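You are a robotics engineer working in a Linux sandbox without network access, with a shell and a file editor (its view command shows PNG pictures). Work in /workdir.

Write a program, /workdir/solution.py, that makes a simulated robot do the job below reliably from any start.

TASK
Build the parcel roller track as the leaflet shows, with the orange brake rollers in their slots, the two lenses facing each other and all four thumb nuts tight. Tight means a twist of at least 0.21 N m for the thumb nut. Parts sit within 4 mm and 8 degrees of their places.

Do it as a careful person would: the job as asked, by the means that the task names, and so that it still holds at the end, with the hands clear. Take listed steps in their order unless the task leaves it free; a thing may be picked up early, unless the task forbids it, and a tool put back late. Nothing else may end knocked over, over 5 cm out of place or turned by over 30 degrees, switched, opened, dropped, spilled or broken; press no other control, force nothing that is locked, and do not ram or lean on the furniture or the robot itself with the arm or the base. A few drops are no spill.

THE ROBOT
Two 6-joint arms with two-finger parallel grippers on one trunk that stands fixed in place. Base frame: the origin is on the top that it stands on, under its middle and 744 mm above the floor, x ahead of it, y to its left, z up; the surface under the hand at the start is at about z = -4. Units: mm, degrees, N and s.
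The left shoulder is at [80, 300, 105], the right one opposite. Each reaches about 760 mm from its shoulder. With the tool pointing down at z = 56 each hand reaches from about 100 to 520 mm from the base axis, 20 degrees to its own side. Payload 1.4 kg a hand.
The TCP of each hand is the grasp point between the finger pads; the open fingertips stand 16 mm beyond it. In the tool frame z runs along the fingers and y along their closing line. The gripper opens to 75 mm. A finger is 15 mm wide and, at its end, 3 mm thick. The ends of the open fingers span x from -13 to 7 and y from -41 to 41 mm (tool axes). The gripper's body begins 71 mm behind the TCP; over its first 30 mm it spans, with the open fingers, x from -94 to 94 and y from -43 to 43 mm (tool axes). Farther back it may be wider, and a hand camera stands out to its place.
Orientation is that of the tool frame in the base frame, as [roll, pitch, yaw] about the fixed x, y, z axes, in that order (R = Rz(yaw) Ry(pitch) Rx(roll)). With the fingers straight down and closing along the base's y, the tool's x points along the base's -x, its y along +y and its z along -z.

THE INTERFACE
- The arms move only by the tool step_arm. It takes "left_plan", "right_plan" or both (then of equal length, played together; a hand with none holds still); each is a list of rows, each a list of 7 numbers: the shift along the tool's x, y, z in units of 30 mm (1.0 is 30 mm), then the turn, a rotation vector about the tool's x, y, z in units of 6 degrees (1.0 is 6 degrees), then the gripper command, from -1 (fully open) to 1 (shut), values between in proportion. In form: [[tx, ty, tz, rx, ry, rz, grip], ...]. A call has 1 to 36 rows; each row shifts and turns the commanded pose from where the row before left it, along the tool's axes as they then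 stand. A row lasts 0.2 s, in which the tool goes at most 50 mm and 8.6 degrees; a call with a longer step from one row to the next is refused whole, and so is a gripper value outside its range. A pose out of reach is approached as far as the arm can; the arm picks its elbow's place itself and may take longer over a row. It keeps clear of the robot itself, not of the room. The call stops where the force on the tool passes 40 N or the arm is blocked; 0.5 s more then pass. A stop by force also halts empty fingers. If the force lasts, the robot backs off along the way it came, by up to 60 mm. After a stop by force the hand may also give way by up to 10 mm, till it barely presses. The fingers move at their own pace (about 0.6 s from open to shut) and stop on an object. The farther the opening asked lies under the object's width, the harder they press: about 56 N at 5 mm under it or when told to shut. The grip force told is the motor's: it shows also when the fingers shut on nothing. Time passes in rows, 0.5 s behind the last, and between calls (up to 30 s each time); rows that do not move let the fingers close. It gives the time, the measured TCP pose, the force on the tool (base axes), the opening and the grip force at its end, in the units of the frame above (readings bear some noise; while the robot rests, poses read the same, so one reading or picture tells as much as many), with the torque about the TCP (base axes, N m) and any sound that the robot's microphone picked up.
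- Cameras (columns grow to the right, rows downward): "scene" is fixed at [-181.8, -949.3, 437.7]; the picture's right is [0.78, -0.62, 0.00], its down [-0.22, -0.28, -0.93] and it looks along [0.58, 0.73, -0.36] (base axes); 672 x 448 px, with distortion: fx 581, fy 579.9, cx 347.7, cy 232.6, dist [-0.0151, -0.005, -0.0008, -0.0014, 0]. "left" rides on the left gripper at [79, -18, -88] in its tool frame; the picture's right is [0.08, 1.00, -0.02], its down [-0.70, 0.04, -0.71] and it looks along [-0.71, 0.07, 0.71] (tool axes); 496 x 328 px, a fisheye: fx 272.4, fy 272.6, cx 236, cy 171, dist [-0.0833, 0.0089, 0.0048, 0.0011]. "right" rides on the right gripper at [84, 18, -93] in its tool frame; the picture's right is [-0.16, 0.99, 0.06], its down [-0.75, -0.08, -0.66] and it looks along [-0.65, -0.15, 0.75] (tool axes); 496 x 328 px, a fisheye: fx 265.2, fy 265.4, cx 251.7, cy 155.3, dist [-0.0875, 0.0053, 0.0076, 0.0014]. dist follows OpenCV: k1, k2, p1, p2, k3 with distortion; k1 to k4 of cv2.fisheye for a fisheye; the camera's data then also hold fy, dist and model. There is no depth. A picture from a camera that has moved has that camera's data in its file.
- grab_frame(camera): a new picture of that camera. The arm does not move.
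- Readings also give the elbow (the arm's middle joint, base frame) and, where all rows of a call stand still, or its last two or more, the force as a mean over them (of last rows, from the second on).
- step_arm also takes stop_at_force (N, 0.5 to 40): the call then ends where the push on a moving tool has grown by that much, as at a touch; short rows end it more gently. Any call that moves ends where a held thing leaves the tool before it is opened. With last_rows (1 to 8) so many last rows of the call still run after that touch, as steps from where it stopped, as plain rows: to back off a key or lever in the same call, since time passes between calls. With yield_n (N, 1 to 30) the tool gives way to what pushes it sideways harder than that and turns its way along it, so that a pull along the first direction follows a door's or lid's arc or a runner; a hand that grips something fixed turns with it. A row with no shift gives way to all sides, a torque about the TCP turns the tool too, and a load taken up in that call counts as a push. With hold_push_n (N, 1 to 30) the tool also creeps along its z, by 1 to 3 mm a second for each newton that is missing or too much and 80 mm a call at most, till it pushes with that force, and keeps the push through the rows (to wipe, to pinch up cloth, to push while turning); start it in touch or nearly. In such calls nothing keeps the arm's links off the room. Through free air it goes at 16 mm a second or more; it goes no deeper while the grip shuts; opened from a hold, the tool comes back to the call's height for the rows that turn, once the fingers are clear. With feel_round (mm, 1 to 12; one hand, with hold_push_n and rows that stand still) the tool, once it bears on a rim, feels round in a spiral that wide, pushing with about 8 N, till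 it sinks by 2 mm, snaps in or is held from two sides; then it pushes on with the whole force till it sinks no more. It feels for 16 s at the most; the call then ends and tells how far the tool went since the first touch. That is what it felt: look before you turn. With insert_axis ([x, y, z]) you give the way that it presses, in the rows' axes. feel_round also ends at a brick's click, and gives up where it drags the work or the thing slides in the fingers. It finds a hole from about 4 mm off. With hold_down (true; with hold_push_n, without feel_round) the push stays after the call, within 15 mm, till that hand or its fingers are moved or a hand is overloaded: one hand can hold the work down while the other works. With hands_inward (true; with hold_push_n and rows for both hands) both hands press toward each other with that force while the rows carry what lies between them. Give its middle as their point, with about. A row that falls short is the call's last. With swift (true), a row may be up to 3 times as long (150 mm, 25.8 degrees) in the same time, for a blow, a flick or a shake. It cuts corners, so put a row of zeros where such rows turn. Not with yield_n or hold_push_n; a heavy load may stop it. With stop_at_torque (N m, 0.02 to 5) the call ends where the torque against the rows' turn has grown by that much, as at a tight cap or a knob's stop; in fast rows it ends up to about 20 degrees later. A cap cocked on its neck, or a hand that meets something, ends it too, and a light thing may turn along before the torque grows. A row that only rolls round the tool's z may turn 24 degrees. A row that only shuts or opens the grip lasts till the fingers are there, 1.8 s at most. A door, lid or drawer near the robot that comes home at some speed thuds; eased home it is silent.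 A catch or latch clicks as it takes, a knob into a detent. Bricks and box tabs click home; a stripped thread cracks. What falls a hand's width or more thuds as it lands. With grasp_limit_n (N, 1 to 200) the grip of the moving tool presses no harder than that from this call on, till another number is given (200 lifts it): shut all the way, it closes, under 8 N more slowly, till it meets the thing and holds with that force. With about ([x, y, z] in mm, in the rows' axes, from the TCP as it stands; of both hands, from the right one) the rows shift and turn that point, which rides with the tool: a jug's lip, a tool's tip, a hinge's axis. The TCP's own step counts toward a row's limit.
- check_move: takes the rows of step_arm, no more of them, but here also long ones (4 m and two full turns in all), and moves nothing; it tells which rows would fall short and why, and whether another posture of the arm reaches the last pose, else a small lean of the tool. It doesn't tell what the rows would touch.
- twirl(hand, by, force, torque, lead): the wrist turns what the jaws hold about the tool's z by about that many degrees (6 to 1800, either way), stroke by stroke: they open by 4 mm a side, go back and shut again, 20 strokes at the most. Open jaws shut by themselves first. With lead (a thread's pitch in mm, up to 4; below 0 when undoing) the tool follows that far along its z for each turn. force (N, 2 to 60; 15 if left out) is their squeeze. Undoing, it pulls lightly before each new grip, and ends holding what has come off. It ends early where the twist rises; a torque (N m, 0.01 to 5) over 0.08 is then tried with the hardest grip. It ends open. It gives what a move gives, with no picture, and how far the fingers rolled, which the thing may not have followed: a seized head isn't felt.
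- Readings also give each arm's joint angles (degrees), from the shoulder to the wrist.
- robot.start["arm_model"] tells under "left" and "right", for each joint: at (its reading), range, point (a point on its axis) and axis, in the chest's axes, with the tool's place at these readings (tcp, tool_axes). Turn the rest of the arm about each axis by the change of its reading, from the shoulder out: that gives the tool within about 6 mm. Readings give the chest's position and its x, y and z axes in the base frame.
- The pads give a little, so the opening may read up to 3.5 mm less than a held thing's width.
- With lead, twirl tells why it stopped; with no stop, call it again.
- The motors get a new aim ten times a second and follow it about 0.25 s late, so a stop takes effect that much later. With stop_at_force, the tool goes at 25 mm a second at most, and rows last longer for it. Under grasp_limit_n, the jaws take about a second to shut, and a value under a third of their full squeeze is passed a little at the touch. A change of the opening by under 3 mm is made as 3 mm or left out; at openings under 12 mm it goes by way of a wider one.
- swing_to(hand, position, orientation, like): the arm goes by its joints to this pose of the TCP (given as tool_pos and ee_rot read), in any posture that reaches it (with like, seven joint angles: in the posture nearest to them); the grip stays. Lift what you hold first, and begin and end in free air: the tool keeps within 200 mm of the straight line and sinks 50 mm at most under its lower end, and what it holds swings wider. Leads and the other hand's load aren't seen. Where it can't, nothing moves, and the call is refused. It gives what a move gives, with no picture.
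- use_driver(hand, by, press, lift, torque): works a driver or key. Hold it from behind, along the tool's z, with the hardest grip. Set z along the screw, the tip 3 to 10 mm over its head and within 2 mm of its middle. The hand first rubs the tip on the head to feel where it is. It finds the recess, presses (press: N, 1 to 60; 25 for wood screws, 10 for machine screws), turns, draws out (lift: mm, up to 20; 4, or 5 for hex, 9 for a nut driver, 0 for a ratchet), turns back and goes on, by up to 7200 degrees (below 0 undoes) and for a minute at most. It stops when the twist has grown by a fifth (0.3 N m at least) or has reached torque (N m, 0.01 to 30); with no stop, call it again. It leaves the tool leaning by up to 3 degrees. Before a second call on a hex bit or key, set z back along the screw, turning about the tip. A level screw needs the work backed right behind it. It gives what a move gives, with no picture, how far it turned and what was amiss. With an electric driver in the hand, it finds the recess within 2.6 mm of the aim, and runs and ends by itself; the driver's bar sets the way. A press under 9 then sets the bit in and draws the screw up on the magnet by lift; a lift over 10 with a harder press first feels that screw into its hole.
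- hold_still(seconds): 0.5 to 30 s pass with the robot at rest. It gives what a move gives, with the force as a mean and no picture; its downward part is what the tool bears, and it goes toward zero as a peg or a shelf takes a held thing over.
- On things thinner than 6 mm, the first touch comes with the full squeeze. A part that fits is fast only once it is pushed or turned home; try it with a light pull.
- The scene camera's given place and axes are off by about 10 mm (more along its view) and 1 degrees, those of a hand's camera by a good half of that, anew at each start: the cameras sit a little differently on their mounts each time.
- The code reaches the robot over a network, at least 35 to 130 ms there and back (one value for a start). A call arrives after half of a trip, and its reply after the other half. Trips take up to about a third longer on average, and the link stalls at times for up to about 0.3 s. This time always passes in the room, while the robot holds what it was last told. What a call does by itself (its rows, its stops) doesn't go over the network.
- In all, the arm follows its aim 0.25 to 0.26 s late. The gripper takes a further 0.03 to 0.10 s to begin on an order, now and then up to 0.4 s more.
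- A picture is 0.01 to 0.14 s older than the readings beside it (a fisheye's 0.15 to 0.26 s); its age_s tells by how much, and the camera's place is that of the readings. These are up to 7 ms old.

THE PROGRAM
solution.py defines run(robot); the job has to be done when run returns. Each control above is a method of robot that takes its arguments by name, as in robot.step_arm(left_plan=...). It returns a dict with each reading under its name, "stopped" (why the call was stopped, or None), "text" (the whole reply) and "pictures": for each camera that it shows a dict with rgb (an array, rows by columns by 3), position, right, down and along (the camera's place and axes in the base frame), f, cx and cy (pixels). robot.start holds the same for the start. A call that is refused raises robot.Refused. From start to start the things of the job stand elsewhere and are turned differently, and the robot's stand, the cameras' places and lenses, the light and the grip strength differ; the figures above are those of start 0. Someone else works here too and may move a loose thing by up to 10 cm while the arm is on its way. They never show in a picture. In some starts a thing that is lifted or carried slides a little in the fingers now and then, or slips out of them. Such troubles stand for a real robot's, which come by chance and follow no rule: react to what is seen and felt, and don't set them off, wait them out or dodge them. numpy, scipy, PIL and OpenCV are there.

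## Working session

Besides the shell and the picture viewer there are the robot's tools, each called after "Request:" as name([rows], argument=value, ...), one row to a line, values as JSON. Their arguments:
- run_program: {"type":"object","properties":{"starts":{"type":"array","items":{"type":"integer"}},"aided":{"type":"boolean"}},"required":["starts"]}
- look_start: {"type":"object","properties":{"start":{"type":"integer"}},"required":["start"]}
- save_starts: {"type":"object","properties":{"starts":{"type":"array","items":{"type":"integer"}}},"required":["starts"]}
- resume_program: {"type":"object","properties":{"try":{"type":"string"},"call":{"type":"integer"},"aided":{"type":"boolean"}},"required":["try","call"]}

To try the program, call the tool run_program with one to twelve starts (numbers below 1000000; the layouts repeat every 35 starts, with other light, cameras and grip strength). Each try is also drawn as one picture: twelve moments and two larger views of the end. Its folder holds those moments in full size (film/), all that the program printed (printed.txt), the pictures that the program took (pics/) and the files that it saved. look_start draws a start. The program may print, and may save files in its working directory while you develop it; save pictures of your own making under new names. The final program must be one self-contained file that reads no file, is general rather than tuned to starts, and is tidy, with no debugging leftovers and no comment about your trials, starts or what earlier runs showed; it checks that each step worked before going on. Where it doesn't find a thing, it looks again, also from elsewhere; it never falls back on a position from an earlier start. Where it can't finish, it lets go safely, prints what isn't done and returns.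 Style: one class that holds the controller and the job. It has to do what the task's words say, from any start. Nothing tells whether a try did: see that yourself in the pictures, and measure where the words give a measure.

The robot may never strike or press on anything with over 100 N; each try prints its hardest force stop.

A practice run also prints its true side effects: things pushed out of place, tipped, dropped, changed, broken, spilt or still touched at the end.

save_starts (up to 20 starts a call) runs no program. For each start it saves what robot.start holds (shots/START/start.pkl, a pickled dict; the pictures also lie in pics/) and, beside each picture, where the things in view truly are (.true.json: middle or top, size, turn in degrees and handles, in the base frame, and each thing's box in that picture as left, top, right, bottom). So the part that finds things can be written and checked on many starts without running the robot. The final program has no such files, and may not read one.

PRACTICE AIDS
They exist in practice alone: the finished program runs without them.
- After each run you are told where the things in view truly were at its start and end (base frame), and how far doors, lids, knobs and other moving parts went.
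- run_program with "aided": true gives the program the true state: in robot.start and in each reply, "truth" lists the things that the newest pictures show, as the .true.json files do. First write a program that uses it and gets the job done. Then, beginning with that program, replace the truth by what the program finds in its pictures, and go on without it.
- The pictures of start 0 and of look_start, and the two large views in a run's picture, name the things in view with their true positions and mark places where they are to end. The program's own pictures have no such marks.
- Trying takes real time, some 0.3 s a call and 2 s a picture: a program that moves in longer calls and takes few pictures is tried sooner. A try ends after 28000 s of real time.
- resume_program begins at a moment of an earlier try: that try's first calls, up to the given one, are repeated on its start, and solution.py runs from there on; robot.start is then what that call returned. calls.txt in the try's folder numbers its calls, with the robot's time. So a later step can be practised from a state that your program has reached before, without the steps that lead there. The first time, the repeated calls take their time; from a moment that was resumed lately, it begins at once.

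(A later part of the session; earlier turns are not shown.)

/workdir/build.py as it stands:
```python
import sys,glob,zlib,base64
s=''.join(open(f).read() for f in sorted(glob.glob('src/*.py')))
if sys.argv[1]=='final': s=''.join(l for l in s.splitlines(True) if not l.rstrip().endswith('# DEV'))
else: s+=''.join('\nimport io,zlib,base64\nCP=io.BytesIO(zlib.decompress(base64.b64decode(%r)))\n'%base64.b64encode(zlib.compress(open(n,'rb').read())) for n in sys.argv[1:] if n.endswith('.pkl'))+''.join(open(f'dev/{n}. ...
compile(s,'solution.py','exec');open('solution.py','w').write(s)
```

```bash
cd /workdir; cat src/40_survey.py
```

```text
    # ---- Finding things

    @contextmanager
    def recalled(self, shot):
        """Thinks the arms back to where they stood for a picture."""
        now = self.stance()
        self.take_stance(shot.stance)
        yield
        self.take_stance(now)

    def stance(self):
        return [(arm.joints, arm.sag, arm.play, arm.fingers.mesh) for arm in self.arm.values()]

    def take_stance(self, stance):
        for arm, state in zip(self.arm.values(), stance):
            arm.joints, arm.sag, arm.play, arm.fingers.mesh = state
            self.loosen(arm.slack, SLACK, keep=0.0)

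    def prepare(self, shots):
        """Notes where the pictures were taken from and which of their pixels the robot and the leaflets leave free."""
        for shot in shots:
            with self.recalled(shot):
                shot.camera = self.where(self.arm[shot.hand].camera)
                blinds = [(thing, frame) for thing, frame in self.stage(shot) if thing.kind == "arm"]
            pixels = np.moveaxis(np.indices(shot.shape)[::-1, 2::4, 2::4], 0, -1)
            hidden = self.cast(blinds, self.rays(shot.lens, pixels).reshape(-1, 3)).thing.reshape(pixels.shape[:2]) >= 0
            hidden = cv2.dilate(hidden.astype(np.float32), np.ones((3, 3)))
            shot.layers["free"] = shot.layers["valid"] * (cv2.resize(hidden, shot.shape[::-1]) < 0.5)

    def gather(self, shots, layer, *grids):
        """A layer of the pictures at a grid of points over the bench: the least of several grids, near views counting most."""
        total, weights = 0.0, 0.02
        for shot in shots:
            seen = [cv2.transform(grid, (inverse(shot.camera) @ pose([0, 0, self.bench]))[:3]) for grid in grids]
            pixels = [self.project(shot.lens, points) for points in seen]
            free, value = (np.min([self.sample(shot, name, at) for at in pixels], 0) for name in ("free", layer))
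            weight = free * (400 ** 2 / np.maximum(np.square(seen[0]).sum(-1), 250 ** 2)) ** 3
            total, weights = total + weight * value, weights + weight
        return (total / weights).astype(np.float32)

    @staticmethod
    def grid(area, level=0.0):
        xs, ys = (np.arange(low, high + CELL / 2, CELL) for low, high in area)
        return np.dstack(np.broadcast_arrays(xs[:, None], ys, level))

    def candidates(self, shots, kind, area, count):
        """The places where a part's cross section best fits the bench as seen from above, each as (fit, pose)."""
        sign, shape = SIGNS[kind], self.meshes[kind]
        seen = self.gather(shots, sign.layer, *(self.grid(area, level * self.size) for level in sign.levels))
        reach = CELL * int((sign.reach * self.size + 16) / CELL)
        window = self.grid([(-reach, reach)] * 2) / self.size + (0, 0, sign.levels[-1] - sign.lift)
        section = cv2.GaussianBlur((distance_to(shape, window) < 0).astype(np.float32), (0, 0), 0.7)
        best, yaws = np.zeros((2, *seen.shape))
        for yaw in np.arange(0, sign.period, 360 / sign.reach):
            inside = cv2.warpAffine(section, cv2.getRotationMatrix2D([reach / CELL] * 2, yaw, 1), section.shape)
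            near = cv2.dilate(inside, cv2.getStructuringElement(cv2.MORPH_ELLIPSE, (9, 9)))
            near /= near.sum()
            inside -= (inside * near).sum()
            spread = cv2.filter2D(seen ** 2, -1, near) - cv2.filter2D(seen, -1, near) ** 2
            fit = cv2.filter2D(seen, -1, inside * near) / np.sqrt((spread + sign.faint ** 2) * (inside ** 2 * near).sum())
            best, yaws = np.maximum(best, fit), np.where(fit > best, yaw, yaws)
        places, found = self.grid(area, sign.lift * self.size), []
        if kind == "stop" and not self.steps:  # at first it stands in a wooden rack
            best *= np.minimum(0.35 + 3 * cv2.blur(self.gather(shots, ("orange", "tint"), places), (17, 17)), 1)
        if self.base:
            best *= np.interp(np.linalg.norm(places - self.where(self.base)[:3, 3], axis=2) - KIT.spread, (0, 160), (1, 0))
        for part in self.parts:
            if part.parent is None:
                best[self.covers(part.mesh, self.where(part), self.size, places, 4)] = 0
        for _ in range(count):
            cell = np.unravel_index(best.argmax(), best.shape)
            found.append((best[cell], pose(places[cell], rot([0, 0, yaws[cell]]))))
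            best[self.covers(shape, found[-1][1], self.size * np.array([1.8, 1]), places, 16)] = 0
        return found

    @staticmethod
    def covers(shape, frame, scale, points, margin):
        """Which points lie over or under a shape's bounding box."""
        local = apply(inverse(frame), points)[..., :2]
        return ((local > shape.low[:2] * scale - margin) & (local < shape.high[:2] * scale + margin)).all(-1)

    def review(self, shots, thing, most=4):
        """Fits a thing to the stored pictures that show it best. Returns the mean share of its outline that was found."""
        points = apply(self.where(thing), self.scale_of(thing) * lattice(thing.mesh.low, thing.mesh.high, 60))

        def worth(shot):
            seen = apply(inverse(shot.camera), points)
            return (self.sample(shot, "free", self.project(shot.lens, seen)[None]) / np.linalg.norm(seen, axis=1)).sum()

        shares = []
        for shot in sorted(shots, key=worth, reverse=True)[:most]:
            with self.recalled(shot):
                shares.append(self.match(shot, thing))
        shares = [share for share in shares if share is not None]
        return sum(shares) / (len(shares) + 0.2)

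    def find_base(self, shots):
        """Finds the base plate by its arrow, then the kit's size and both arms' calibration from its outline."""
        self.prepare(shots)
        for shot in shots:
            shot.fit, shot.arrow = self.candidates([shot], "base", MIDDLE, 1)[0]
        best = [max((shot for shot in shots if shot.hand == hand), key=lambda shot: shot.fit) for hand in HANDS]
        if min(shot.fit for shot in best) < 0.55:
            raise Trouble("the base plate isn't seen")
        self.base = self.new_thing("base", None, best[0].arrow, [50, 50, 0, 0, 0, 10])
        self.parts.append(self.base)
        for shot in shots:
            if shot in best or shot.fit > 0.8:
                with self.recalled(shot):
                    for end in ([-70, 0, KIT.plate], [70, 0, KIT.plate]):
                        self.sight(shot, self.base, end, apply(inverse(shot.camera) @ pose([0, 0, self.bench]) @ shot.arrow, end))
        start, trials = (self.mean, self.cov), []
        for size in (0.93, 0.965, 1.0, 1.035, 1.07):
            self.mean, self.cov = start
            self.observe(np.eye(1, len(self.mean)), [size - self.size], [0.012])
            share = sum(self.review([shot for shot in shots if shot.hand == hand], self.base) for hand in HANDS)
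            trials.append((share, self.mean, self.cov))
        self.say("sizes", np.array([(trial[0], trial[1][0]) for trial in trials]).ravel())  # DEV
        _, self.mean, self.cov = max(trials, key=lambda trial: trial[0])

    def sight(self, shot, thing, point, ray):
        """Notes that a point of a thing lies on a ray of the camera."""
        seen = apply(inverse(self.where(self.arm[shot.hand].camera)) @ self.where(thing), point)
        across = np.linalg.svd([ray])[2][1:]
        self.observe(across @ adjoint(pose(-seen))[:3] @ self.seen_slopes(shot, thing)[:6], -across @ seen, [4, 4])

    def new_part(self, kind, local):
        return self.new_thing(kind, None, local, self.lying(kind))

    def lying(self, kind, spread=5.0):
        """The doubt in the pose of a part that lies on the bench or in its rack."""
        turn = min(np.degrees(spread / self.meshes[kind].high[0]), SIGNS[kind].period / 8)
        return [spread, spread, 0.1 * spread * (SIGNS[kind].lift > 0), 0, 0, turn]

    def find(self, shots, kinds, area, count, least=0.07):
        """Adds the parts of some kinds that the pictures show in an area, up to a given number, and returns them.

        Once the work has begun, a part may have left its rack for the bare bench. A fallen beam may face either way.
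        """
        self.prepare(shots)
        known, trials, found = (self.mean, self.cov, self.parts), [], []

        def trial(kind, fit, local):
            self.parts = self.parts + [self.new_part(kind, local)]
            share = self.review(shots, self.parts[-1])
            self.mean, self.cov, self.parts = known
            return Record(score=fit * share ** 2, kind=kind, local=local)

        for kind in kinds:
            drops = {0, (SIGNS[kind].lift + self.meshes[kind].low[2]) * self.size * bool(self.steps and kind in RACKS)}
            lies = [pose([0, 0, -drop], rot([0, 0, yaw])) for drop in drops for yaw in {0, 180 * (kind in FALLEN.values())}]
            trials += [max((trial(kind, fit, local @ lie) for lie in lies), key=attrgetter("score"))
                       for fit, local in self.candidates(shots, kind, area, count + 10) if fit > 0.25]
        self.trials = trials  # DEV
        self.say("find", [(best.kind, round(float(best.score), 2)) for best in sorted(trials, key=attrgetter("score"))[::-1][:count + 1]])  # DEV
        for best in sorted(trials, key=attrgetter("score"), reverse=True)[:count]:
            if best.score > least:
                found.append(self.new_part(best.kind, best.local))
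                self.parts.append(found[-1])
                self.review(shots, found[-1], most=7)
        return found

    def find_leaflet(self, shots, near):
        """Finds a leaning sheet by its light rim, near a pose. Returns its pose scaled by its width, or None."""
        run, ones = np.linspace(0.04, 0.96, 12), np.ones(12)
        rim = np.column_stack([np.zeros(48), np.r_[run, run, ones, 0 * ones] - 0.5, np.r_[0 * ones, ones, run, run] * LEAFLET.height])
        outward = np.repeat([[0, 0, -1], [0, 0, 1], [0, 1, 0], [0, -1, 0]], 12, 0)

        def sheet(x, y, yaw, width):
            return pose([x, y, 2], width * rot([0, 0, yaw]) @ rot([0, LEAFLET.lean, 0]))

        guess, spread = [*near[:2, 3], yaw_of(near), 415], np.array([40, 55, 4, 15])
        for gap in np.geomspace(0.04, 0.005, 10):
            trials = guess + spread * self.random.normal(size=(500, 4))
            sheets = np.array([sheet(*trial) for trial in trials])
            inner, outer = (self.gather(shots, "bright", apply(sheets, rim + side * gap * outward)) for side in (-1, 1))
            contrasts = np.clip(inner - outer, -0.3, 0.5).mean(1)
            best = trials[np.argsort(-contrasts)[:30]]
            guess, spread = best.mean(0), 1.2 * best.std(0)
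        self.say("leaflet", guess, contrasts.max())  # DEV
        if contrasts.max() < 0.08:
            return None
        corners = apply(sheet(*guess), box([0], (-0.5, 0.5), (0, LEAFLET.height)))
        self.furnish(np.vstack([corners, corners * (1, 1, 0)]))
        return sheet(*guess)

    def furnish(self, corners, tone="arm"):
        self.furniture.append(Record(kind=tone, parent=None, mesh=mesh([(tone, corners)])))

    def find_leaflets(self, shots):
        """Maps the robot's mast, the leaflet beyond the base plate and any that stands next to it. Returns the first."""
        self.furniture = []
        self.furnish(np.vstack([can(60, (0, 120), sides=8), box((-250, -30), (-30, 30), [500])]))
        self.prepare(shots)
        sheet = self.find_leaflet(shots, self.where(self.base) @ pose([0, 260, 0], rot([0, 0, 90])))
        if sheet is None:
            raise Trouble("the leaflet isn't seen")
        self.find_leaflet(shots, pose(-800 * unit(sheet[:3, 1])) @ sheet)
        return sheet

    def find_racks(self, shots, sheet):
        """Maps the racks under the kit's parts. Wood beyond the kit is the end of a rack of other work, with tall parts in it."""
        self.prepare(shots)
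        places, along = self.grid(BENCH, 15.0), pose(self.where(self.base)[:3, 3] * (1, 1, 0), rot([0, 0, yaw_of(sheet)]))
        wood = cv2.blur(self.gather(shots, "orange", places), (3, 3)) > 0.09
        wood &= np.linalg.norm(places - along[:3, 3], axis=2) > KIT.spread
        for part in self.parts:
            frame = self.where(part)
            if part.kind not in (*BEAMS, "nut"):
                wood[self.covers(part.mesh, frame, self.size, places, 35)] = False
            if part.kind in RACKS:
                (x, y, z), frame[2, 3] = RACKS[part.kind], 0
                self.furnish(apply(frame, self.size * box((-x, x), (-y, y), (0, z))), "wood")
        count, labels = cv2.connectedComponents(wood.astype(np.uint8))
        for label in range(1, count):
            patch = apply(inverse(along), places[labels == label])
            if len(patch) * CELL ** 2 > 300:
                end = box(*zip(patch.min(0) - (22, 0, 15), patch.max(0) + (22, 0, 120)))
                self.furnish(apply(along, np.vstack([end, end + (0, np.sign(end[0, 1]) * 250, 0)])), "wood")

    def read_leaflet(self, shots, sheet):
        """The slots that the leaflet's view from above gives to the brake rollers, counted along the arrow."""
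        xs = np.arange(-200, 201, 2.0)
        strip = apply(sheet, LEAFLET.plan + LEAFLET.scale * np.dstack(np.broadcast_arrays(0, -xs, np.arange(-40, 41, 10)[:, None])))
        blue, orange = (self.gather(shots, layer, strip).mean(0) for layer in ("blue", "orange"))
        blue, orange = blue / max(blue.max(), 0.1), orange / max(orange.max(), 0.1)
        slots = (np.arange(8) - 3.5) * KIT.pitch + np.arange(-30, 31, 2)[:, None]
        slots = slots[np.interp(slots[..., None] + np.arange(-12, 13, 4), xs, blue + orange).sum((1, 2)).argmax()]
        brakes = np.flatnonzero(np.interp(slots, xs, orange - blue) > 0)
        self.say("slots", slots[0], np.interp(slots, xs, orange - blue))  # DEV
        if len(brakes) != SIGNS["brake"].count:
            raise Trouble("the leaflet can't be read")
        return brakes

    def sweep(self):
        """Pictures of the whole bench from high above."""
        shots = []
        for hand in HANDS:
            self.rest(hand)
        for hand, side in SIDE.items():
            self.set_grip(hand, 2, wait=False)
            for posture in SWEEP * (side, 1, 1, 1, side, side):
                self.travel(hand, posture)
                shots.append(shot := self.snap(hand))
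                shot.layers = {name: layer.astype(np.float16) for name, layer in shot.layers.items()}
            self.rest(hand)
        return shots

    def view(self, hands, target, distance, elevation, bearings=(), focus=None):
        """Looks at a point with the first of some hands that can. Returns the picture, or None."""
        for hand in hands:
            posture = self.viewpoint(hand, target, distance, elevation, bearings)
            if posture is not None and (path := self.route(hand, posture)) is not None:
                self.travel(hand, posture, path)
                return self.look(hand, focus)
        return None

    @staticmethod
    def nearer(point):
        return HANDS if point[1] > 0 else HANDS[::-1]

    def calibrate(self):
        """Looks at the base plate from near by, with the wrists bent many ways."""
        self.cov *= 4
        for hand, side in SIDE.items():
            for x, distance, elevation, azimuth in CLOSE_VIEWS:
                self.view([hand], apply(self.where(self.base), [x * side, 0, 20]), distance, elevation, [azimuth * side])
                self.say("calibrate", hand, self.base.share, self.mean[:2] * (100, 1), np.sqrt(np.diag(self.cov)[:2]) * (100, 1))  # DEV
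            self.rest(hand)

    def survey(self):
        """Finds the parts and what stands round them, and reads the leaflet."""
        shots = self.sweep()
        self.find_base(shots)
        brake_slots = self.read_leaflet(shots, sheet := self.find_leaflets(shots))
        for kind, sign in SIGNS.items():
            if kind != "base" and sign.count:
                self.find(shots, [kind], BENCH, sign.count)
        self.find_racks(shots, sheet)
        self.calibrate()
        self.find_racks(shots, self.find_leaflets(shots))
        self.extent = np.array([self.where(part)[:2, 3] for part in self.parts] + [arm.foot[:2] for arm in self.arm.values()])
        self.steps = self.seats(brake_slots)

    def follow_base(self, hand):
        """Judges by the hand's last picture whether the base plate has been moved, and if so, finds it again from above."""

        def share():
            seen = [part for part in self.parts if self.base in (part, part.parent) and part.share is not None]
            return (sum(part.share * part.points for part in seen) + 20) / (sum(part.points for part in seen) + 40)

        self.note("assembly", share=share())  # DEV
        if share() > 0.3:
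            return
        self.say("BASE LOST", share())  # DEV
        before = self.where(self.base)
        for bearing in (0, -60, 60, 0):
            if shot := self.view([OTHER[hand]], before[:3, 3], 380, 60, [bearing]):
                self.rematch(shot, self.base, (0, 4, 10) + (20, 35, 50) * 5)
                self.look(shot.hand)
                self.say("refound", share(), self.moved(self.base, before))  # DEV
                if share() > 0.45:
                    break
        if share() < 0.45 or self.moved(self.base, before) > 4:
            raise Trouble("the base plate has been moved")

    def moved(self, part, before):
        """How far either end of a part lies from where it did at an earlier pose."""
        return np.linalg.norm(apply(self.where(part) - before, self.ends(part)), axis=1).max()

    def lose(self, part, why="isn't where it should be"):
        """Forgets where a part was thought to be."""
        self.last_seen[part.kind.removeprefix("fallen ")] = self.where(part)[:3, 3]
        self.parts.remove(part)
        if part.parent in HANDS:
            self.arm[part.parent].held = None
        for seat in sum(self.steps, []):
            if seat.part is part:
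                seat.part, seat.done = None, False
        raise Trouble(f"the {part.kind} {why}")

    def search_for(self, kind, count):
        """Looks for missing parts: round the place where one was last seen, else all over the bench.

        A fallen rail is told by its outline, a fallen bar only by its width between the fingers.
        """
        kinds = [kind, FALLEN[kind]] if kind == "rail" else [kind]
        if kind in self.last_seen:
            x, y, _ = place = self.last_seen.pop(kind) * (1, 1, 0)
            self.rest(self.nearer(place)[1])
            shots = [self.view(self.nearer(place), place, 330, 70, [azimuth]) for azimuth in (-70, 0, 70)]
            area = [(middle - 330, middle + 330) for middle in (x, y)]
            if any(shots) and self.find([shot for shot in shots if shot], kinds, area, count, least=0.2):
                return
        self.find(self.sweep(), kinds, BENCH, count)

    def face_lens(self, block):
        """Looks round the sensor or the reflector till its lens's side is known, and turns its model that way."""
        for distance in (170, 170, 170, 230, 230, 230, 200, 200):
            second, best = np.argsort(block.sides)[-2:]
            if min(block.sides[best], 3) - block.sides[second] > 1.5 and block.sides[best] > -0.4:
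                local = block.local @ nudge(self.mean[block.delta]) @ pose(turn=rot([0, 0, 90 * best]))
                self.attach(block, block.parent, local, self.lying(block.kind, 1.0))
                block.sides = np.roll(block.sides, -best)
                return
            frame, side = self.where(block), np.argmax(block.sides + self.random.normal(0, 0.3, 4))
            middle = apply(frame, [0, 0, KIT.lens_z])
            self.view(self.nearer(middle), middle, distance, 40, [yaw_of(frame) + 90 * side + 180], block)
            self.say("lens", side, block.share, block.sides)  # DEV
```

```bash
cd /workdir; cat exp/ov.py | head -70; cat exp/sh.py; python3 exp/sh.py 054_start737 520-600 | cut -c1-220
```

```text
# overlay viewer: ov.py run cols zoom call call ... (calls: nearest picture at or before; a-b ranges); env RAW=1 no overlay
exec(open('exp/off.py').read())
import os
class Run:
    def __init__(s,run):
        s.dir='runs/'+run;s.r=pickle.load(open(s.dir+'/rec.pkl','rb'));s.snaps=[n for n in s.r['notes'] if n['what']=='snap']
        cps=sorted(glob.glob(s.dir+'/cp_*.pkl'));st=int(run.split('start')[1].split('_')[0])
        s.j=j=Dev.__new__(Dev);j.notes=[];j.out=sys.stdout;j.robot=Record(log=[]);j.restore(cps[0]);j.reply={}
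        for a in j.arm.values(): a.bias=getattr(a,"bias",slice(-6,None))
        s.pics=sorted((p for p in glob.glob(s.dir+'/pics/*.png') if not os.path.basename(p).startswith('000')),key=lambda p:int(os.path.basename(p).split('_')[0]))
        j.meshes={k:mesh(v) for k,v in kit_solids().items()};j.report=lambda *a:None
    def at(s,call,after=True):
        k=max(i for i,n in enumerate(s.snaps) if n['call']<=call);n=s.snaps[k];j=s.j
        j.parts=[]
        for kind,par_,local,delta in n['parts']:
            j.parts.append(Record(kind=kind,parent=j.parts[0] if par_=='base' else par_,local=local,delta=delta,mesh=j.meshes[kind],share=None,sides=np.zeros(4)))
        j.base=j.parts[0] if j.parts else None;m=n.get('after',n['mean']) if after else n['mean']
        m=np.append(m,np.zeros(6));j.mean=m.copy();j.cov=n['cov'].astype(float) if 'cov' in n else np.eye(len(m))*1e-4
        for (h,a),x,w in zip(j.arm.items(),n['stance'],n['widths']): a.joints,a.sag,a.play=x;a.width=w;a.fingers.mesh=finger_mesh(round(w))
        path=s.pics[k-len(s.snaps)];assert n['hand'] in path
        s.note=n;return j.develop(n['hand'],load_pic(path))
if __name__=='__main__' and 'ov.py' in sys.argv[0]:
    R=Run(sys.argv[1]);cols,z=int(sys.argv[2]),float(sys.argv[3]);ims=[]
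    calls=[]
    for a in sys.argv[4:]:
        calls+=[n['call'] for n in R.snaps if int(a.split('-')[0])<=n['call']<=int(a.split('-')[1])] if '-' in a else [int(a)]
    for c in calls:
        sh=R.at(c)
        if os.environ.get('RAW'): R.j.parts=[];R.j.furniture=[]
        R.j.furniture=[];im=draw(R.j,sh,z)[::-1,::-1].copy();cv2.putText(im,f"{R.note['call']} {sh.hand}",(4,16),0,.55,(0,255,255),1);ims.append(im)
    sheet(ims,cols)
# compact show lines: sh.py run a-b
import sys,re,numpy as np
a,b=map(int,sys.argv[2].split('-'));o=''
for l in open(f'runs/{sys.argv[1]}/say.txt'):
    w=l.split()
    if len(w)>1 and w[0].isdigit() and a<=int(w[0])<=b:
        if ' sd ' in l:
            B=[np.array(x.split(),float) for x in re.findall(r'\[([^\]]*)\]',l)[:4]];v=B[0].reshape(2,3)
            if w[1]=='near': o+=f"\n{w[0]} d={B[2][[0,1,2,3,4]]} sh={B[1]}"
            else: o+=f" {w[1][:4]}({' '.join(f'{x:.1f}' for x in (v.ravel() if len(sys.argv)>3 else v.mean(0)))})"
        elif w[1] in('==','after','TROUBLE'): o+='\n'+l[:120].strip()
print(re.sub(' +',' ',o))

522 after 0 0.92 [-0.02 0.08 0.05 -0.02 0.04 -0.14] base [ -5.69 -22.59 0. 0. 0. 0.8 ]
522 == bar left 5.27 [-0.1 0. -0.99] [ 1.05 0. 23.33] [555.55 111.68] to [ 0. -69.] True t 952.4 hove(0.3 0.9 64.0)
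541 d=[-0.9 0.1 -0.5 -0.9 2.2] sh=[0.91 0.56] watc(-0.6 0.8 45.2) set(-0.2 0.5 40.7) in(-0.6 3.4 36.0) sunk(-0.9 8.6 36.0) sunk(-1.1 9.2 34.2)
556 d=[-0.8 0. 0. -1.1 2.3] sh=[0.94 0.61] set(-0.5 -0.2 39.8) in(-0.7 0.1 36.5) sunk(-0.5 8.5 34.8) sunk(-0.9 8.7 34.7)
568 d=[-0.8 0.1 -0.2 -0.9 2.2] sh=[0.88 0.52] watc(-0.3 1.0 42.2) set(0.2 0.3 40.6) in(-0.2 0.6 36.0) sunk(-1.6 7.8 33.8) sunk(-1.7 7.9 34.1)
579 d=[-0.8 0.2 -0.2 -0.8 2.4] sh=[0.94 0.48] set(0.6 -0.6 39.6) in(0.8 -0.5 35.6) sunk(-0.2 5.6 33.2) sunk(-2.6 6.2 33.7)
594 d=[-0.5 -0. 0.5 -0.9 2.5] sh=[0.9 0.54]
```

```bash
cd /workdir; grep -n "def viewpoint" -A32 src/30_motion.py; cat src/05_init.py | head -40; cat tools/ed.py
```

```text
183:    def viewpoint(self, hand, target, distance, elevation, bearings):
184-        """A clear posture for seeing a point about as far off and as steeply as asked, and toward one of some bearings, if any."""
185-        count, mount = 4000, inverse(self.tool(hand)) @ self.where(self.arm[hand].camera)
186-        draws = self.random.normal(size=(count, 5)) * 1.3
187-        azimuths, rolls = self.random.uniform(-180, 180, (2, count))
188-        sights = Rotation.from_euler("zyz", np.column_stack([rolls, 90 + elevation + 14 * draws[:, 0], azimuths]), degrees=True)
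189-        aside = Rotation.from_euler("xy", draws[:, 1:3] * (3, 8) - (15, 0), degrees=True)
190-        cameras = np.tile(np.eye(4), (count, 1, 1))
191-        cameras[:, :3, :3] = (sights * aside).as_matrix()
192-        cameras[:, :3, 3] = target - sights.apply((0, 0, 1)) * distance * np.exp(0.2 * draws[:, [3]])
193-        postures = self.posture_for(hand, cameras @ inverse(mount))
194-        costs = np.square(draws[:, :4]).sum(1) + np.abs(postures - self.posture(hand)).max(1) / 40
195-        if len(bearings):
196-            costs += (np.abs(wrap(azimuths[:, None] - bearings)).min(1) / 25) ** 2
197-        best = np.argsort(costs)[:min(250, np.isfinite(costs).sum())]
198-        others = [(thing, frame) for thing, frame in self.scenery() if thing.parent != hand]
199-        for number in best[self.clearance(hand, postures[best]) >= 35] if len(best) else []:
200-            back = inverse(cameras[number])
201-            sight = apply(back, target)
202-            if self.cast([(thing, back @ frame) for thing, frame in others], unit(sight)[None]).depth[0] > np.linalg.norm(sight) - 45:
203-                return postures[number]
204-        return None


class Trouble(Exception):
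    """A step did not work."""


class Job:
    """The controller of both arms and the job that they do."""

    def __init__(self, robot):
        self.robot, self.random = robot, np.random.default_rng(0)
        self.meshes = {kind: mesh(solids) for kind, solids in kit_solids().items()}
        self.mean, self.cov = np.zeros(0), np.zeros((0, 0))
        self.unknowns([0.05, 5], [1, -5])
        self.base, self.parts, self.furniture, self.arm = None, [], [], {}
        self.steps, self.snags, self.extent, self.last_seen, self.reply = [], [], None, {}, robot.start
        for hand in HANDS:
            tool = self.tool_reading(robot.start, hand)
            arm = self.arm[hand] = Record(foot=np.array([60.0, 300 * SIDE[hand], 0]), aim=tool, grip=-1.0, held=None,
                                          width=FULL_OPENING, play=np.zeros(6), trim=np.zeros((2, 6)))
            arm.joints = self.joints_for(hand, tool)
            arm.offsets, arm.slack = self.unknowns([0.7, 0.7, 0.7, 2.5, 2, 2.5]), self.unknowns(SLACK)
            arm.bias = self.unknowns(np.zeros(6))
            arm.stand = self.unknowns([12, 4, 3, 0.25, 0.3, 0], [0, 0, 0, 0, -1.1, 0])
            mount = inverse(tool) @ self.camera_pose(robot.start["pictures"][hand])
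            arm.camera = self.new_thing("camera", hand, mount, [5, 4, 7, 0.5, 0.6, 0.4])
            arm.fingers = Record(kind="arm", parent=hand)
            arm.hull = {link: Record(kind="arm", parent=hand, mesh=mesh([("arm", box(*span)) for span in spans]))
                        for link, spans in HULL.items()}
            arm.hull[7] = Record(kind="arm", parent=hand, mesh=mesh([("arm", self.camera_points(mount))]))
            self.read(hand, tool)
            frame, slopes = self.tool_frame(hand)
            self.observe(adjoint(pose(-frame[:3, 3]))[:2] @ slopes, (tool - frame)[:2, 3], [3, 3])
def sub(path,*pairs):
    path='src/'+path if '/' not in path else path
    s=open(path).read()
    for a,b in zip(pairs[::2],pairs[1::2]):
        assert s.count(a)==1,(path,s.count(a),a[:70]);s=s.replace(a,b)
    open(path,'w').write(s)
def span(path,a,b,new):
    """replace from a up to (not including) b; b None = end"""
    path='src/'+path if '/' not in path else path
    s=open(path).read();assert s.count(a)==1,(path,s.count(a),a);i=s.index(a);k=len(s) if b is None else s.index(b,i+1)
    open(path,'w').write(s[:i]+new+s[k:])
```

```bash
cd /workdir; awk '$1>=522 && $1<=560' runs/054_start737/say.txt | cut -c1-260; OMP_NUM_THREADS=1 python3 exp/ov.py 054_start737 3 1.2 527-553
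```

```text
522 after 0 0.92 [-0.02  0.08  0.05 -0.02  0.04 -0.14] base [ -5.69 -22.59   0.     0.     0.     0.8 ]
522 == bar left 5.27 [-0.1   0.   -0.99] [ 1.05  0.   23.33] [555.55 111.68] to [  0. -69.] True t 952.4
532 at grip 0.95 [-0.46  0.18 -0.6  -0.27  0.29  0.49]
533 width 18.2 18.53
535 held 0.82 [-0.69  0.5  -0.41  0.62  1.81  0.33]
539 hover [-0.1  0.7 55.2  0.7  1.1 72.7] sd 1.2 sh [0.92 0.47] [-0.9  0.5 -0.6 -0.   1.8  0.3] [-0.1 -0.2  0.1] [-0.7, 3.0, -2.5]
541 near [-0.6  0.8 46.2 -0.5  0.8 44.2] sd 1.2 sh [0.91 0.56] [-0.9  0.1 -0.5 -0.9  2.2  0.4] [-0.1 -0.2  0.1] [0.8, -0.4, -0.7]
541 watch1 [-0.6  0.8 46.2 -0.5  0.8 44.2] sd 1.2 sh [0.91 0.56] [-0.9  0.1 -0.5 -0.9  2.2  0.4] [-0.1 -0.2  0.1] [0.8, -0.4, -0.7]
549 set [ 0.   0.4 40.4 -0.5  0.5 41. ] sd 1.3 sh [0.89 0.61] [-0.9  0.3 -0.7 -0.4  2.2  0.3] [-0.1 -0.2  0.1] [0.0, 0.0, -2.0]
550 in [-0.3  3.3 39.5 -0.9  3.5 32.4] sd 1.4 sh [0.89 0.61] [-0.9  0.3 -0.7 -0.4  2.2  0.3] [-0.1 -0.2  0.1] [-0.7, 0.2, -1.4]
552 sunk29 [-1.2  8.5 40.4 -0.6  8.6 31.7] sd 1.2 sh [0.92 0.61] [-0.8  0.2 -0.4 -0.6  2.4  0.4] [-0.1 -0.2  0.1] [1.2, -2.9, 2.0]
554 sunk29 [-1.4  9.2 39.8 -0.8  9.2 28.7] sd 1.2 sh [0.9  0.63] [-0.8  0.1 -0.1 -0.9  2.3  0.4] [-0.1 -0.2  0.1] [0.4, -1.5, 5.2]
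556 near [-3.6 -0.7 43.3 -5.8 -0.3 43.2] sd 1.2 sh [0.94 0.61] [-0.8  0.   0.  -1.1  2.3  0.3] [-0.1 -0.2  0.1] [-0.9, 2.1, -2.7]
```

View /workdir/tmp/a.png

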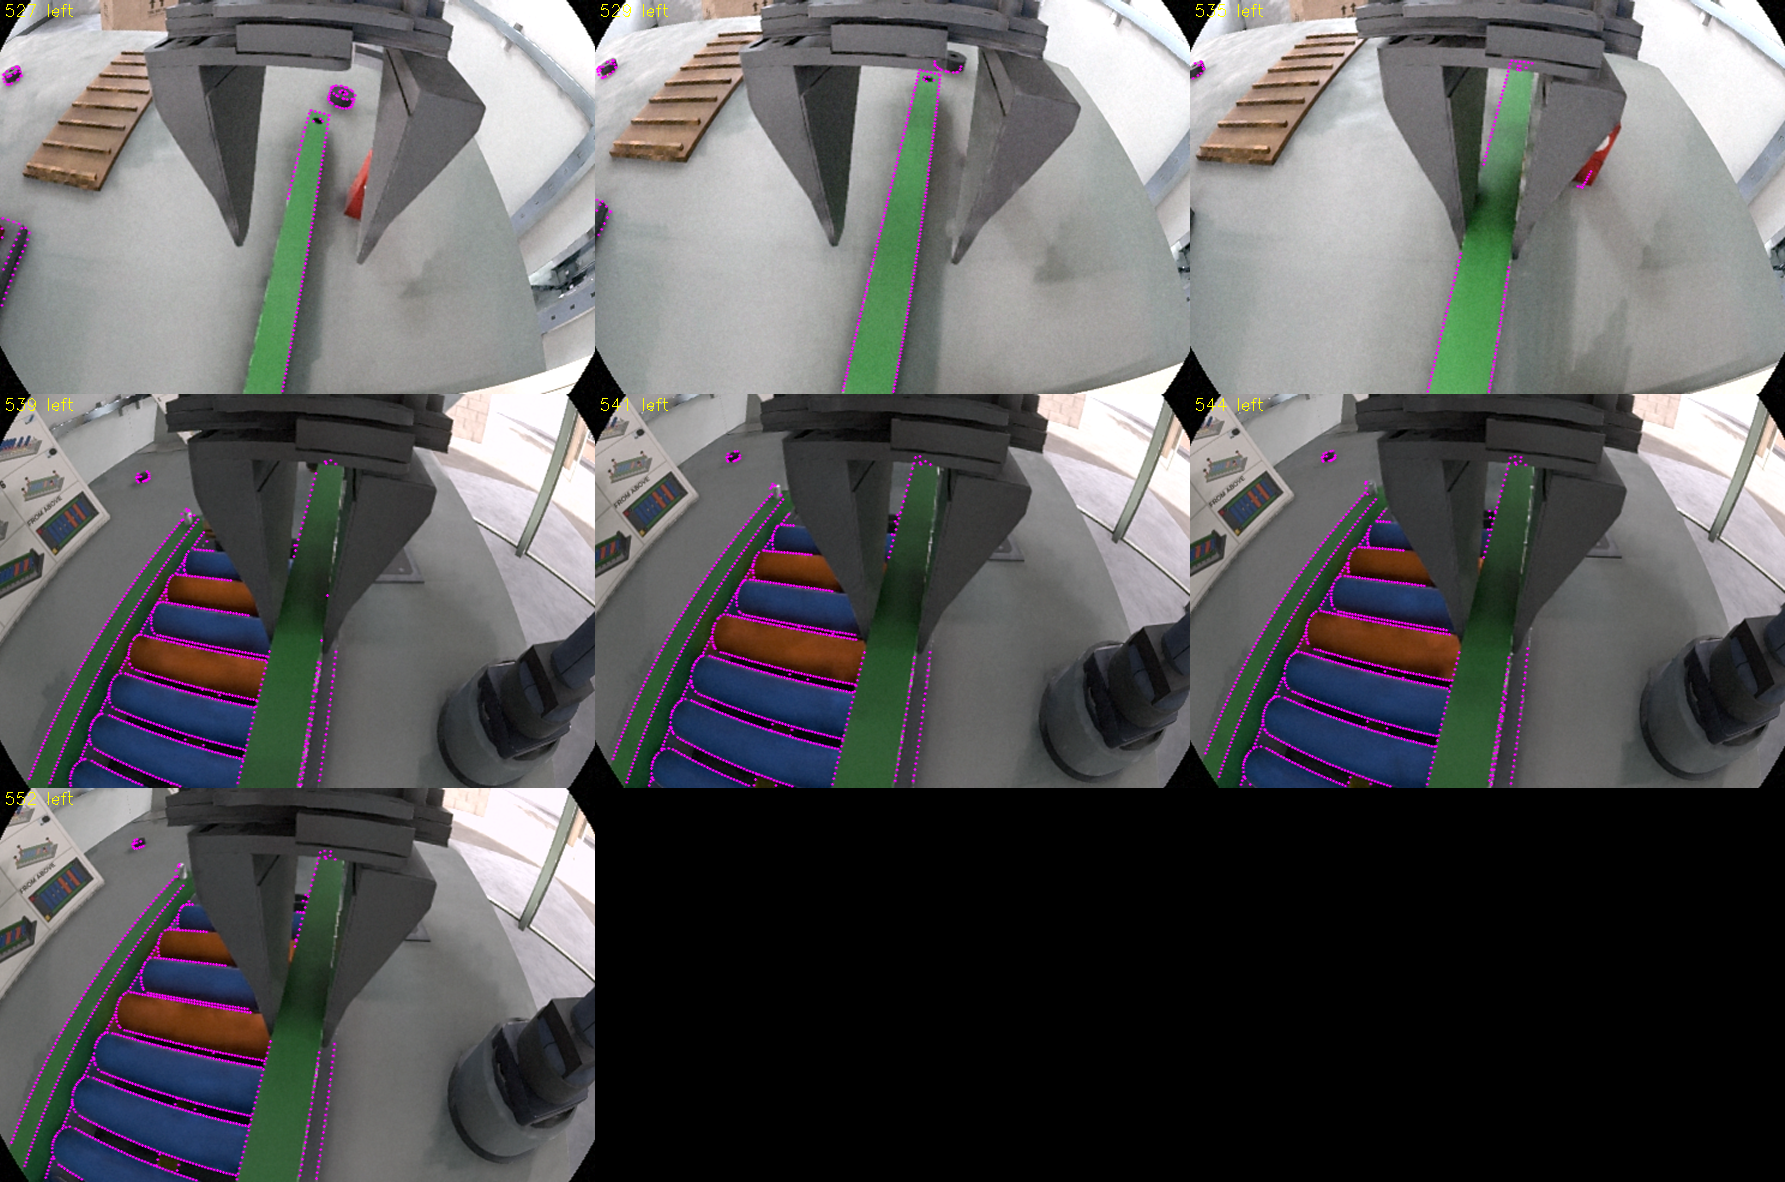

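```bash
cd /workdir; cat exp/g11.py | head -20; grep -n "def note" -A14 build.py src/*.py tools/* exp/off.py 2>/dev/null | head -60; ls runs | tail -50 | tr '\n' ' '; du -sh runs; df -h . | tail -1
```

```text
exec(open('exp/h1.py').read().split("def one")[0])
import collections
def dirs():
    L={}
    for d in sorted(glob.glob('runs/*')):
        if glob.glob(d+'/cp_*_rail.pkl') and (glob.glob(d+'/cp_*_reflector.pkl') or 'start132' in d and '031' in d): L[int(d.split('start')[1].split('_')[0])%35]=d
    return L
def mounts():
    M=[]
    for d in sorted(glob.glob('runs/03[57]_*')+glob.glob('runs/042_*')):
        j=load(sorted(glob.glob(d+'/cp_*'))[-1]);M.append([a.camera.local@nudge(j.mean[a.camera.delta]) for a in j.arm.values()])
    return np.array(M)
def one(a):
    k,d=a;res=collections.defaultdict(list);R=np.random.default_rng(k)
    for kinds,cp in ((['rail'],'rail'),(['roller','brake'],'roller'),(['bar'],'bar'),(['nut'],'nut'),(['reflector','sensor','stop'],'nut')):
        cps=sorted(glob.glob(d+f'/cp_*_{cp}.pkl'))
        if not cps: continue
        j=load(cps[-1] if 'stop' in kinds else cps[0]);j.snags=[]
        for m in M[PICK]:
            for arm,mm in zip(j.arm.values(),m): arm.camera.local=mm;j.mean[arm.camera.delta]=0
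042_start190 042_start191 042_start192 042_start227 043_start191 045_start202 045_start209 045_start226 045_start261 045_start372 045_start409 045_start468 045_start503 046_start372 047_start372 048_start503 049_start503 050_start164 050_start165 050_start166 050_start608 050_start611 050_start612 050_start617 050_start622 051_start700 051_start703 051_start706 051_start709 051_start712 051_start715 051_start718 051_start721 051_start724 051_start728 051_start731 051_start734 053_start715 054_start735 054_start736 054_start737 054_start739 054_start740 054_start742 054_start743 054_start745 054_start746 054_start749 054_start750 054_start759 12G	runs
/dev/vda        252G   13G   69G  16% /
```

```bash
cd /workdir; grep -h -o "watch[12]" runs/05[04]_*/say.txt | sort | uniq -c; grep -n "watch" runs/054_start737/say.txt | cut -c1-120; cat build.py | head -60
```

```text
      6 watch1
    119 watch2
31:133 watch2 [-0.7 -0.8 78.  -1.8 -0.6 77.9] sd 0.6 sh [0.75 0.57] [-1.6  0.3 -0.6 -0.3 -0.   0.1] [0.2 0.2 0.1] [-0.5,
44:179 watch2 [-0.1  0.2 78.5 -0.4  0.2 79.4] sd 0.7 sh [0.71 0.51] [-0.2  0.   0.2 -0.3 -0.2 -0.1] [ 0.2 -0.6  0.1] [0.
171:500 watch2 [-0.3 -0.8 44.7  2.7 -1.4 45.4] sd 0.9 sh [0.67 0.5 ] [-0.4  0.4 -0.1 -0.  -0.2 -0.2] [ 0.  -0.2 -0. ] [-
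184:541 watch1 [-0.6  0.8 46.2 -0.5  0.8 44.2] sd 1.2 sh [0.91 0.56] [-0.9  0.1 -0.5 -0.9  2.2  0.4] [-0.1 -0.2  0.1] [0
195:568 watch1 [-0.7  1.1 42.   0.   0.9 42.4] sd 1.3 sh [0.88 0.52] [-0.8  0.1 -0.2 -0.9  2.2  0.2] [-0.1 -0.1  0.1] [0
211:610 watch1 [-1.3  0.  44.8 -2.   0.1 43.6] sd 1.5 sh [0.86 0.62] [-0.4 -0.   0.2 -1.   2.4  0.2] [-0.1 -0.1  0.1] [-
227:659 watch2 [-1.   0.1 42.  -1.8  0.3 44. ] sd 0.8 sh [0.68 0.57] [-0.3  0.3 -0.7 -0.7  1.9  0.2] [0.1 0.1 0.3] [0.1,
241:714 watch2 [ 0.5  1.3 45.1  0.8  1.2 45. ] sd 0.8 sh [0.63 0.46] [-0.3  0.6  0.6  0.5 -0.5 -0.4] [ 0.  -0.8  0.1] [-
252:748 watch2 [-0.2  4.4 44.7  1.   4.2 37.8] sd 0.5 sh [0.62 0.55] [-0.1  1.   0.5  0.  -0.1  0.2] [ 0.1 -1.8  0.5] [-
268:793 watch2 [ 1.7  3.8 43.9  3.1  3.6 42.6] sd 0.6 sh [0.65 0.46] [-0.3  1.4  0.1  0.7 -0.6  0.2] [ 0.2 -1.6  0.7] [0
284:845 watch2 [-0.5  3.2 45.9 -0.9  3.3 39.5] sd 0.6 sh [0.62 0.36] [-0.5  1.5  0.3  0.5 -0.4  0.5] [ 0.3 -1.9  0.8] [-
298:907 watch2 [ 1.5 -1.7 45.1  5.3 -2.4 42.5] sd 0.8 sh [0.84 0.69] [ 0.6  0.4 -0.4  0.1 -0.5 -0.7] [ 0.  -0.1 -0. ] [-
498:1553 watch2 [ 0.3 -2.  32.   0.2 -2.8 31.6] sd 0.4 sh [0.88 0.81] [ 1.3 -0.3  1.5 -0.2 -0.3 -0.1] [ 0.3 -0.8 -0.2] [
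515:1602 watch2 [-0.6  0.1 31.8 -0.5  0.4 31.5] sd 0.4 sh [0.89 0.76] [ 1.6  0.4  1.1  0.3 -0.8  0.3] [ 0.3 -0.6 -0.1] [
import sys,glob,zlib,base64
s=''.join(open(f).read() for f in sorted(glob.glob('src/*.py')))
if sys.argv[1]=='final': s=''.join(l for l in s.splitlines(True) if not l.rstrip().endswith('# DEV'))
else: s+=''.join('\nimport io,zlib,base64\nCP=io.BytesIO(zlib.decompress(base64.b64decode(%r)))\n'%base64.b64encode(zlib.compress(open(n,'rb').read())) for n in sys.argv[1:] if n.endswith('.pkl'))+''.join(open(f'dev/{n}.py').read() for n in ['common']+sys.argv[1:] if not n.endswith('.pkl'))
compile(s,'solution.py','exec');open('solution.py','w').write(s)
```

```bash
cd /workdir; cat dev/common.py | head -90
```

```text
import pickle, time, traceback, sys, os
np.set_printoptions(precision=2, suppress=True, linewidth=200)
KN = {'track base': 'base', 'slotted rail': 'rail', 'guide bar': 'bar', 'roller': 'roller', 'brake roller': 'brake', 'end stop': 'stop', 'light sensor': 'sensor', 'reflector': 'reflector', 'thumb nut': 'nut'}


OUT = [sys.stdout]


class Spy:
    def __init__(s, robot):
        s.r, s.start, s.Refused, s.log, s.truth = robot, robot.start, robot.Refused, [], robot.start.get('truth')

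    def __getattr__(s, name):
        def f(**k):
            try: r = getattr(s.r, name)(**k)
            except s.Refused as e:
                s.log.append((name, k, str(e))); print(len(s.log), 'REFUSED', name, str(e)[:200]); raise
            s.log.append((name, k, {a: b for a, b in r.items() if a != 'pictures'})); s.truth = r.get('truth', s.truth); s.last = r
            extra = {a: b for a, b in r.items() if b is not None and not a.startswith(('left_', 'right_', 'chest')) and a not in ('t', 'text', 'pictures', 'truth') and 'allow a turn' not in a and 'stopped in' not in a}
            if extra and name != 'grab_frame': print(len(s.log), 'EXTRA', name, str(extra)[:300], file=OUT[0], flush=True)
            return r
        return f


class Dev(Job):
    def __init__(self, robot):
        self.notes = []; self.out = open('say.txt', 'w') if hasattr(robot, 'step_arm') else sys.stdout; OUT[0] = self.out
        if 'CP' in globals(): self.robot = Spy(robot); self.reply = robot.start
        else: super().__init__(Spy(robot))

    def note(self, what, **k): self.notes.append(dict(what=what, call=len(self.robot.log), tag=getattr(self, 'tag', ''), **k))
    def say(self, *a): print(len(self.robot.log), *[round(x, 2) if isinstance(x, float) else x for x in a], file=self.out, flush=True)
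    def checkpoint(self, name, **more):
        import types
        class P(pickle.Pickler):
            def reducer_override(s, o): return (types.SimpleNamespace, (), vars(o)) if isinstance(o, Record) else NotImplemented
        n = len(self.robot.log) + getattr(self, 'n0', 0)
        with open(f'cp_{n:04d}_{name}.pkl', 'wb') as f: P(f).dump(({k: v for k, v in vars(self).items() if k not in ('robot', 'out', 'notes', 'album', 'reply', 'trials')} | dict(n0=n), more))
    def restore(self, path):
        class U(pickle.Unpickler):
            def find_class(s, m, n): return Record if n == 'SimpleNamespace' else super().find_class(m, n)
        st, more = U(open(path, 'rb') if isinstance(path, str) else path).load(); vars(self).update(st); self.meshes = {k: mesh(v) for k, v in kit_solids().items()}; return Record(**more)
    def report(self, *a): pass
    def show(self, what, m):
        (F, sl), bs = self.frame(m.part), self.frame(self.base)[1]
        M = np.array([adjoint(pose(-p))[:2] @ (sl - bs) for p in apply(F, self.ends(m.part))]); sd = np.sqrt(np.einsum('pij,jk,pik->p', M, self.cov, M))
        self.say(what, self.offsets(m).ravel().round(1), 'sd', sd.max().round(1), 'sh', np.array([m.part.share or 0, self.base.share or 0]), self.mean[m.part.delta].round(1), self.mean[self.arm[m.hand].bias][[0, 2, 4]].round(1), self.reply.get(m.hand + '_ft_force', ''))
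    def snap(self, hand):
        s = super().snap(hand); self.note('snap', hand=hand, mean=self.mean.copy(), held=[a.held and [p is a.held for p in self.parts].index(True) for a in self.arm.values()], stance=[x[:3] for x in s.stance], widths=[a.width for a in self.arm.values()], parts=[(p.kind, 'base' if p.parent is self.base and p is not self.base else p.parent, p.local, p.delta) for p in self.parts]); return s
    def look(self, hand, *a):
        s = super().look(hand, *a); self.notes[-1].update(after=self.mean.copy(), shares=[p.share for p in self.parts], points=[p.points for p in self.parts]); return s
    def save(self): pickle.dump(dict(log=self.robot.log, notes=self.notes, start={a: b for a, b in self.robot.start.items() if a != 'pictures'}), open('rec.pkl', 'wb'))


def run(robot):
    j = Dev(robot)
    try: main(j)
    except Exception: traceback.print_exc(file=sys.stdout)
    j.save()
```

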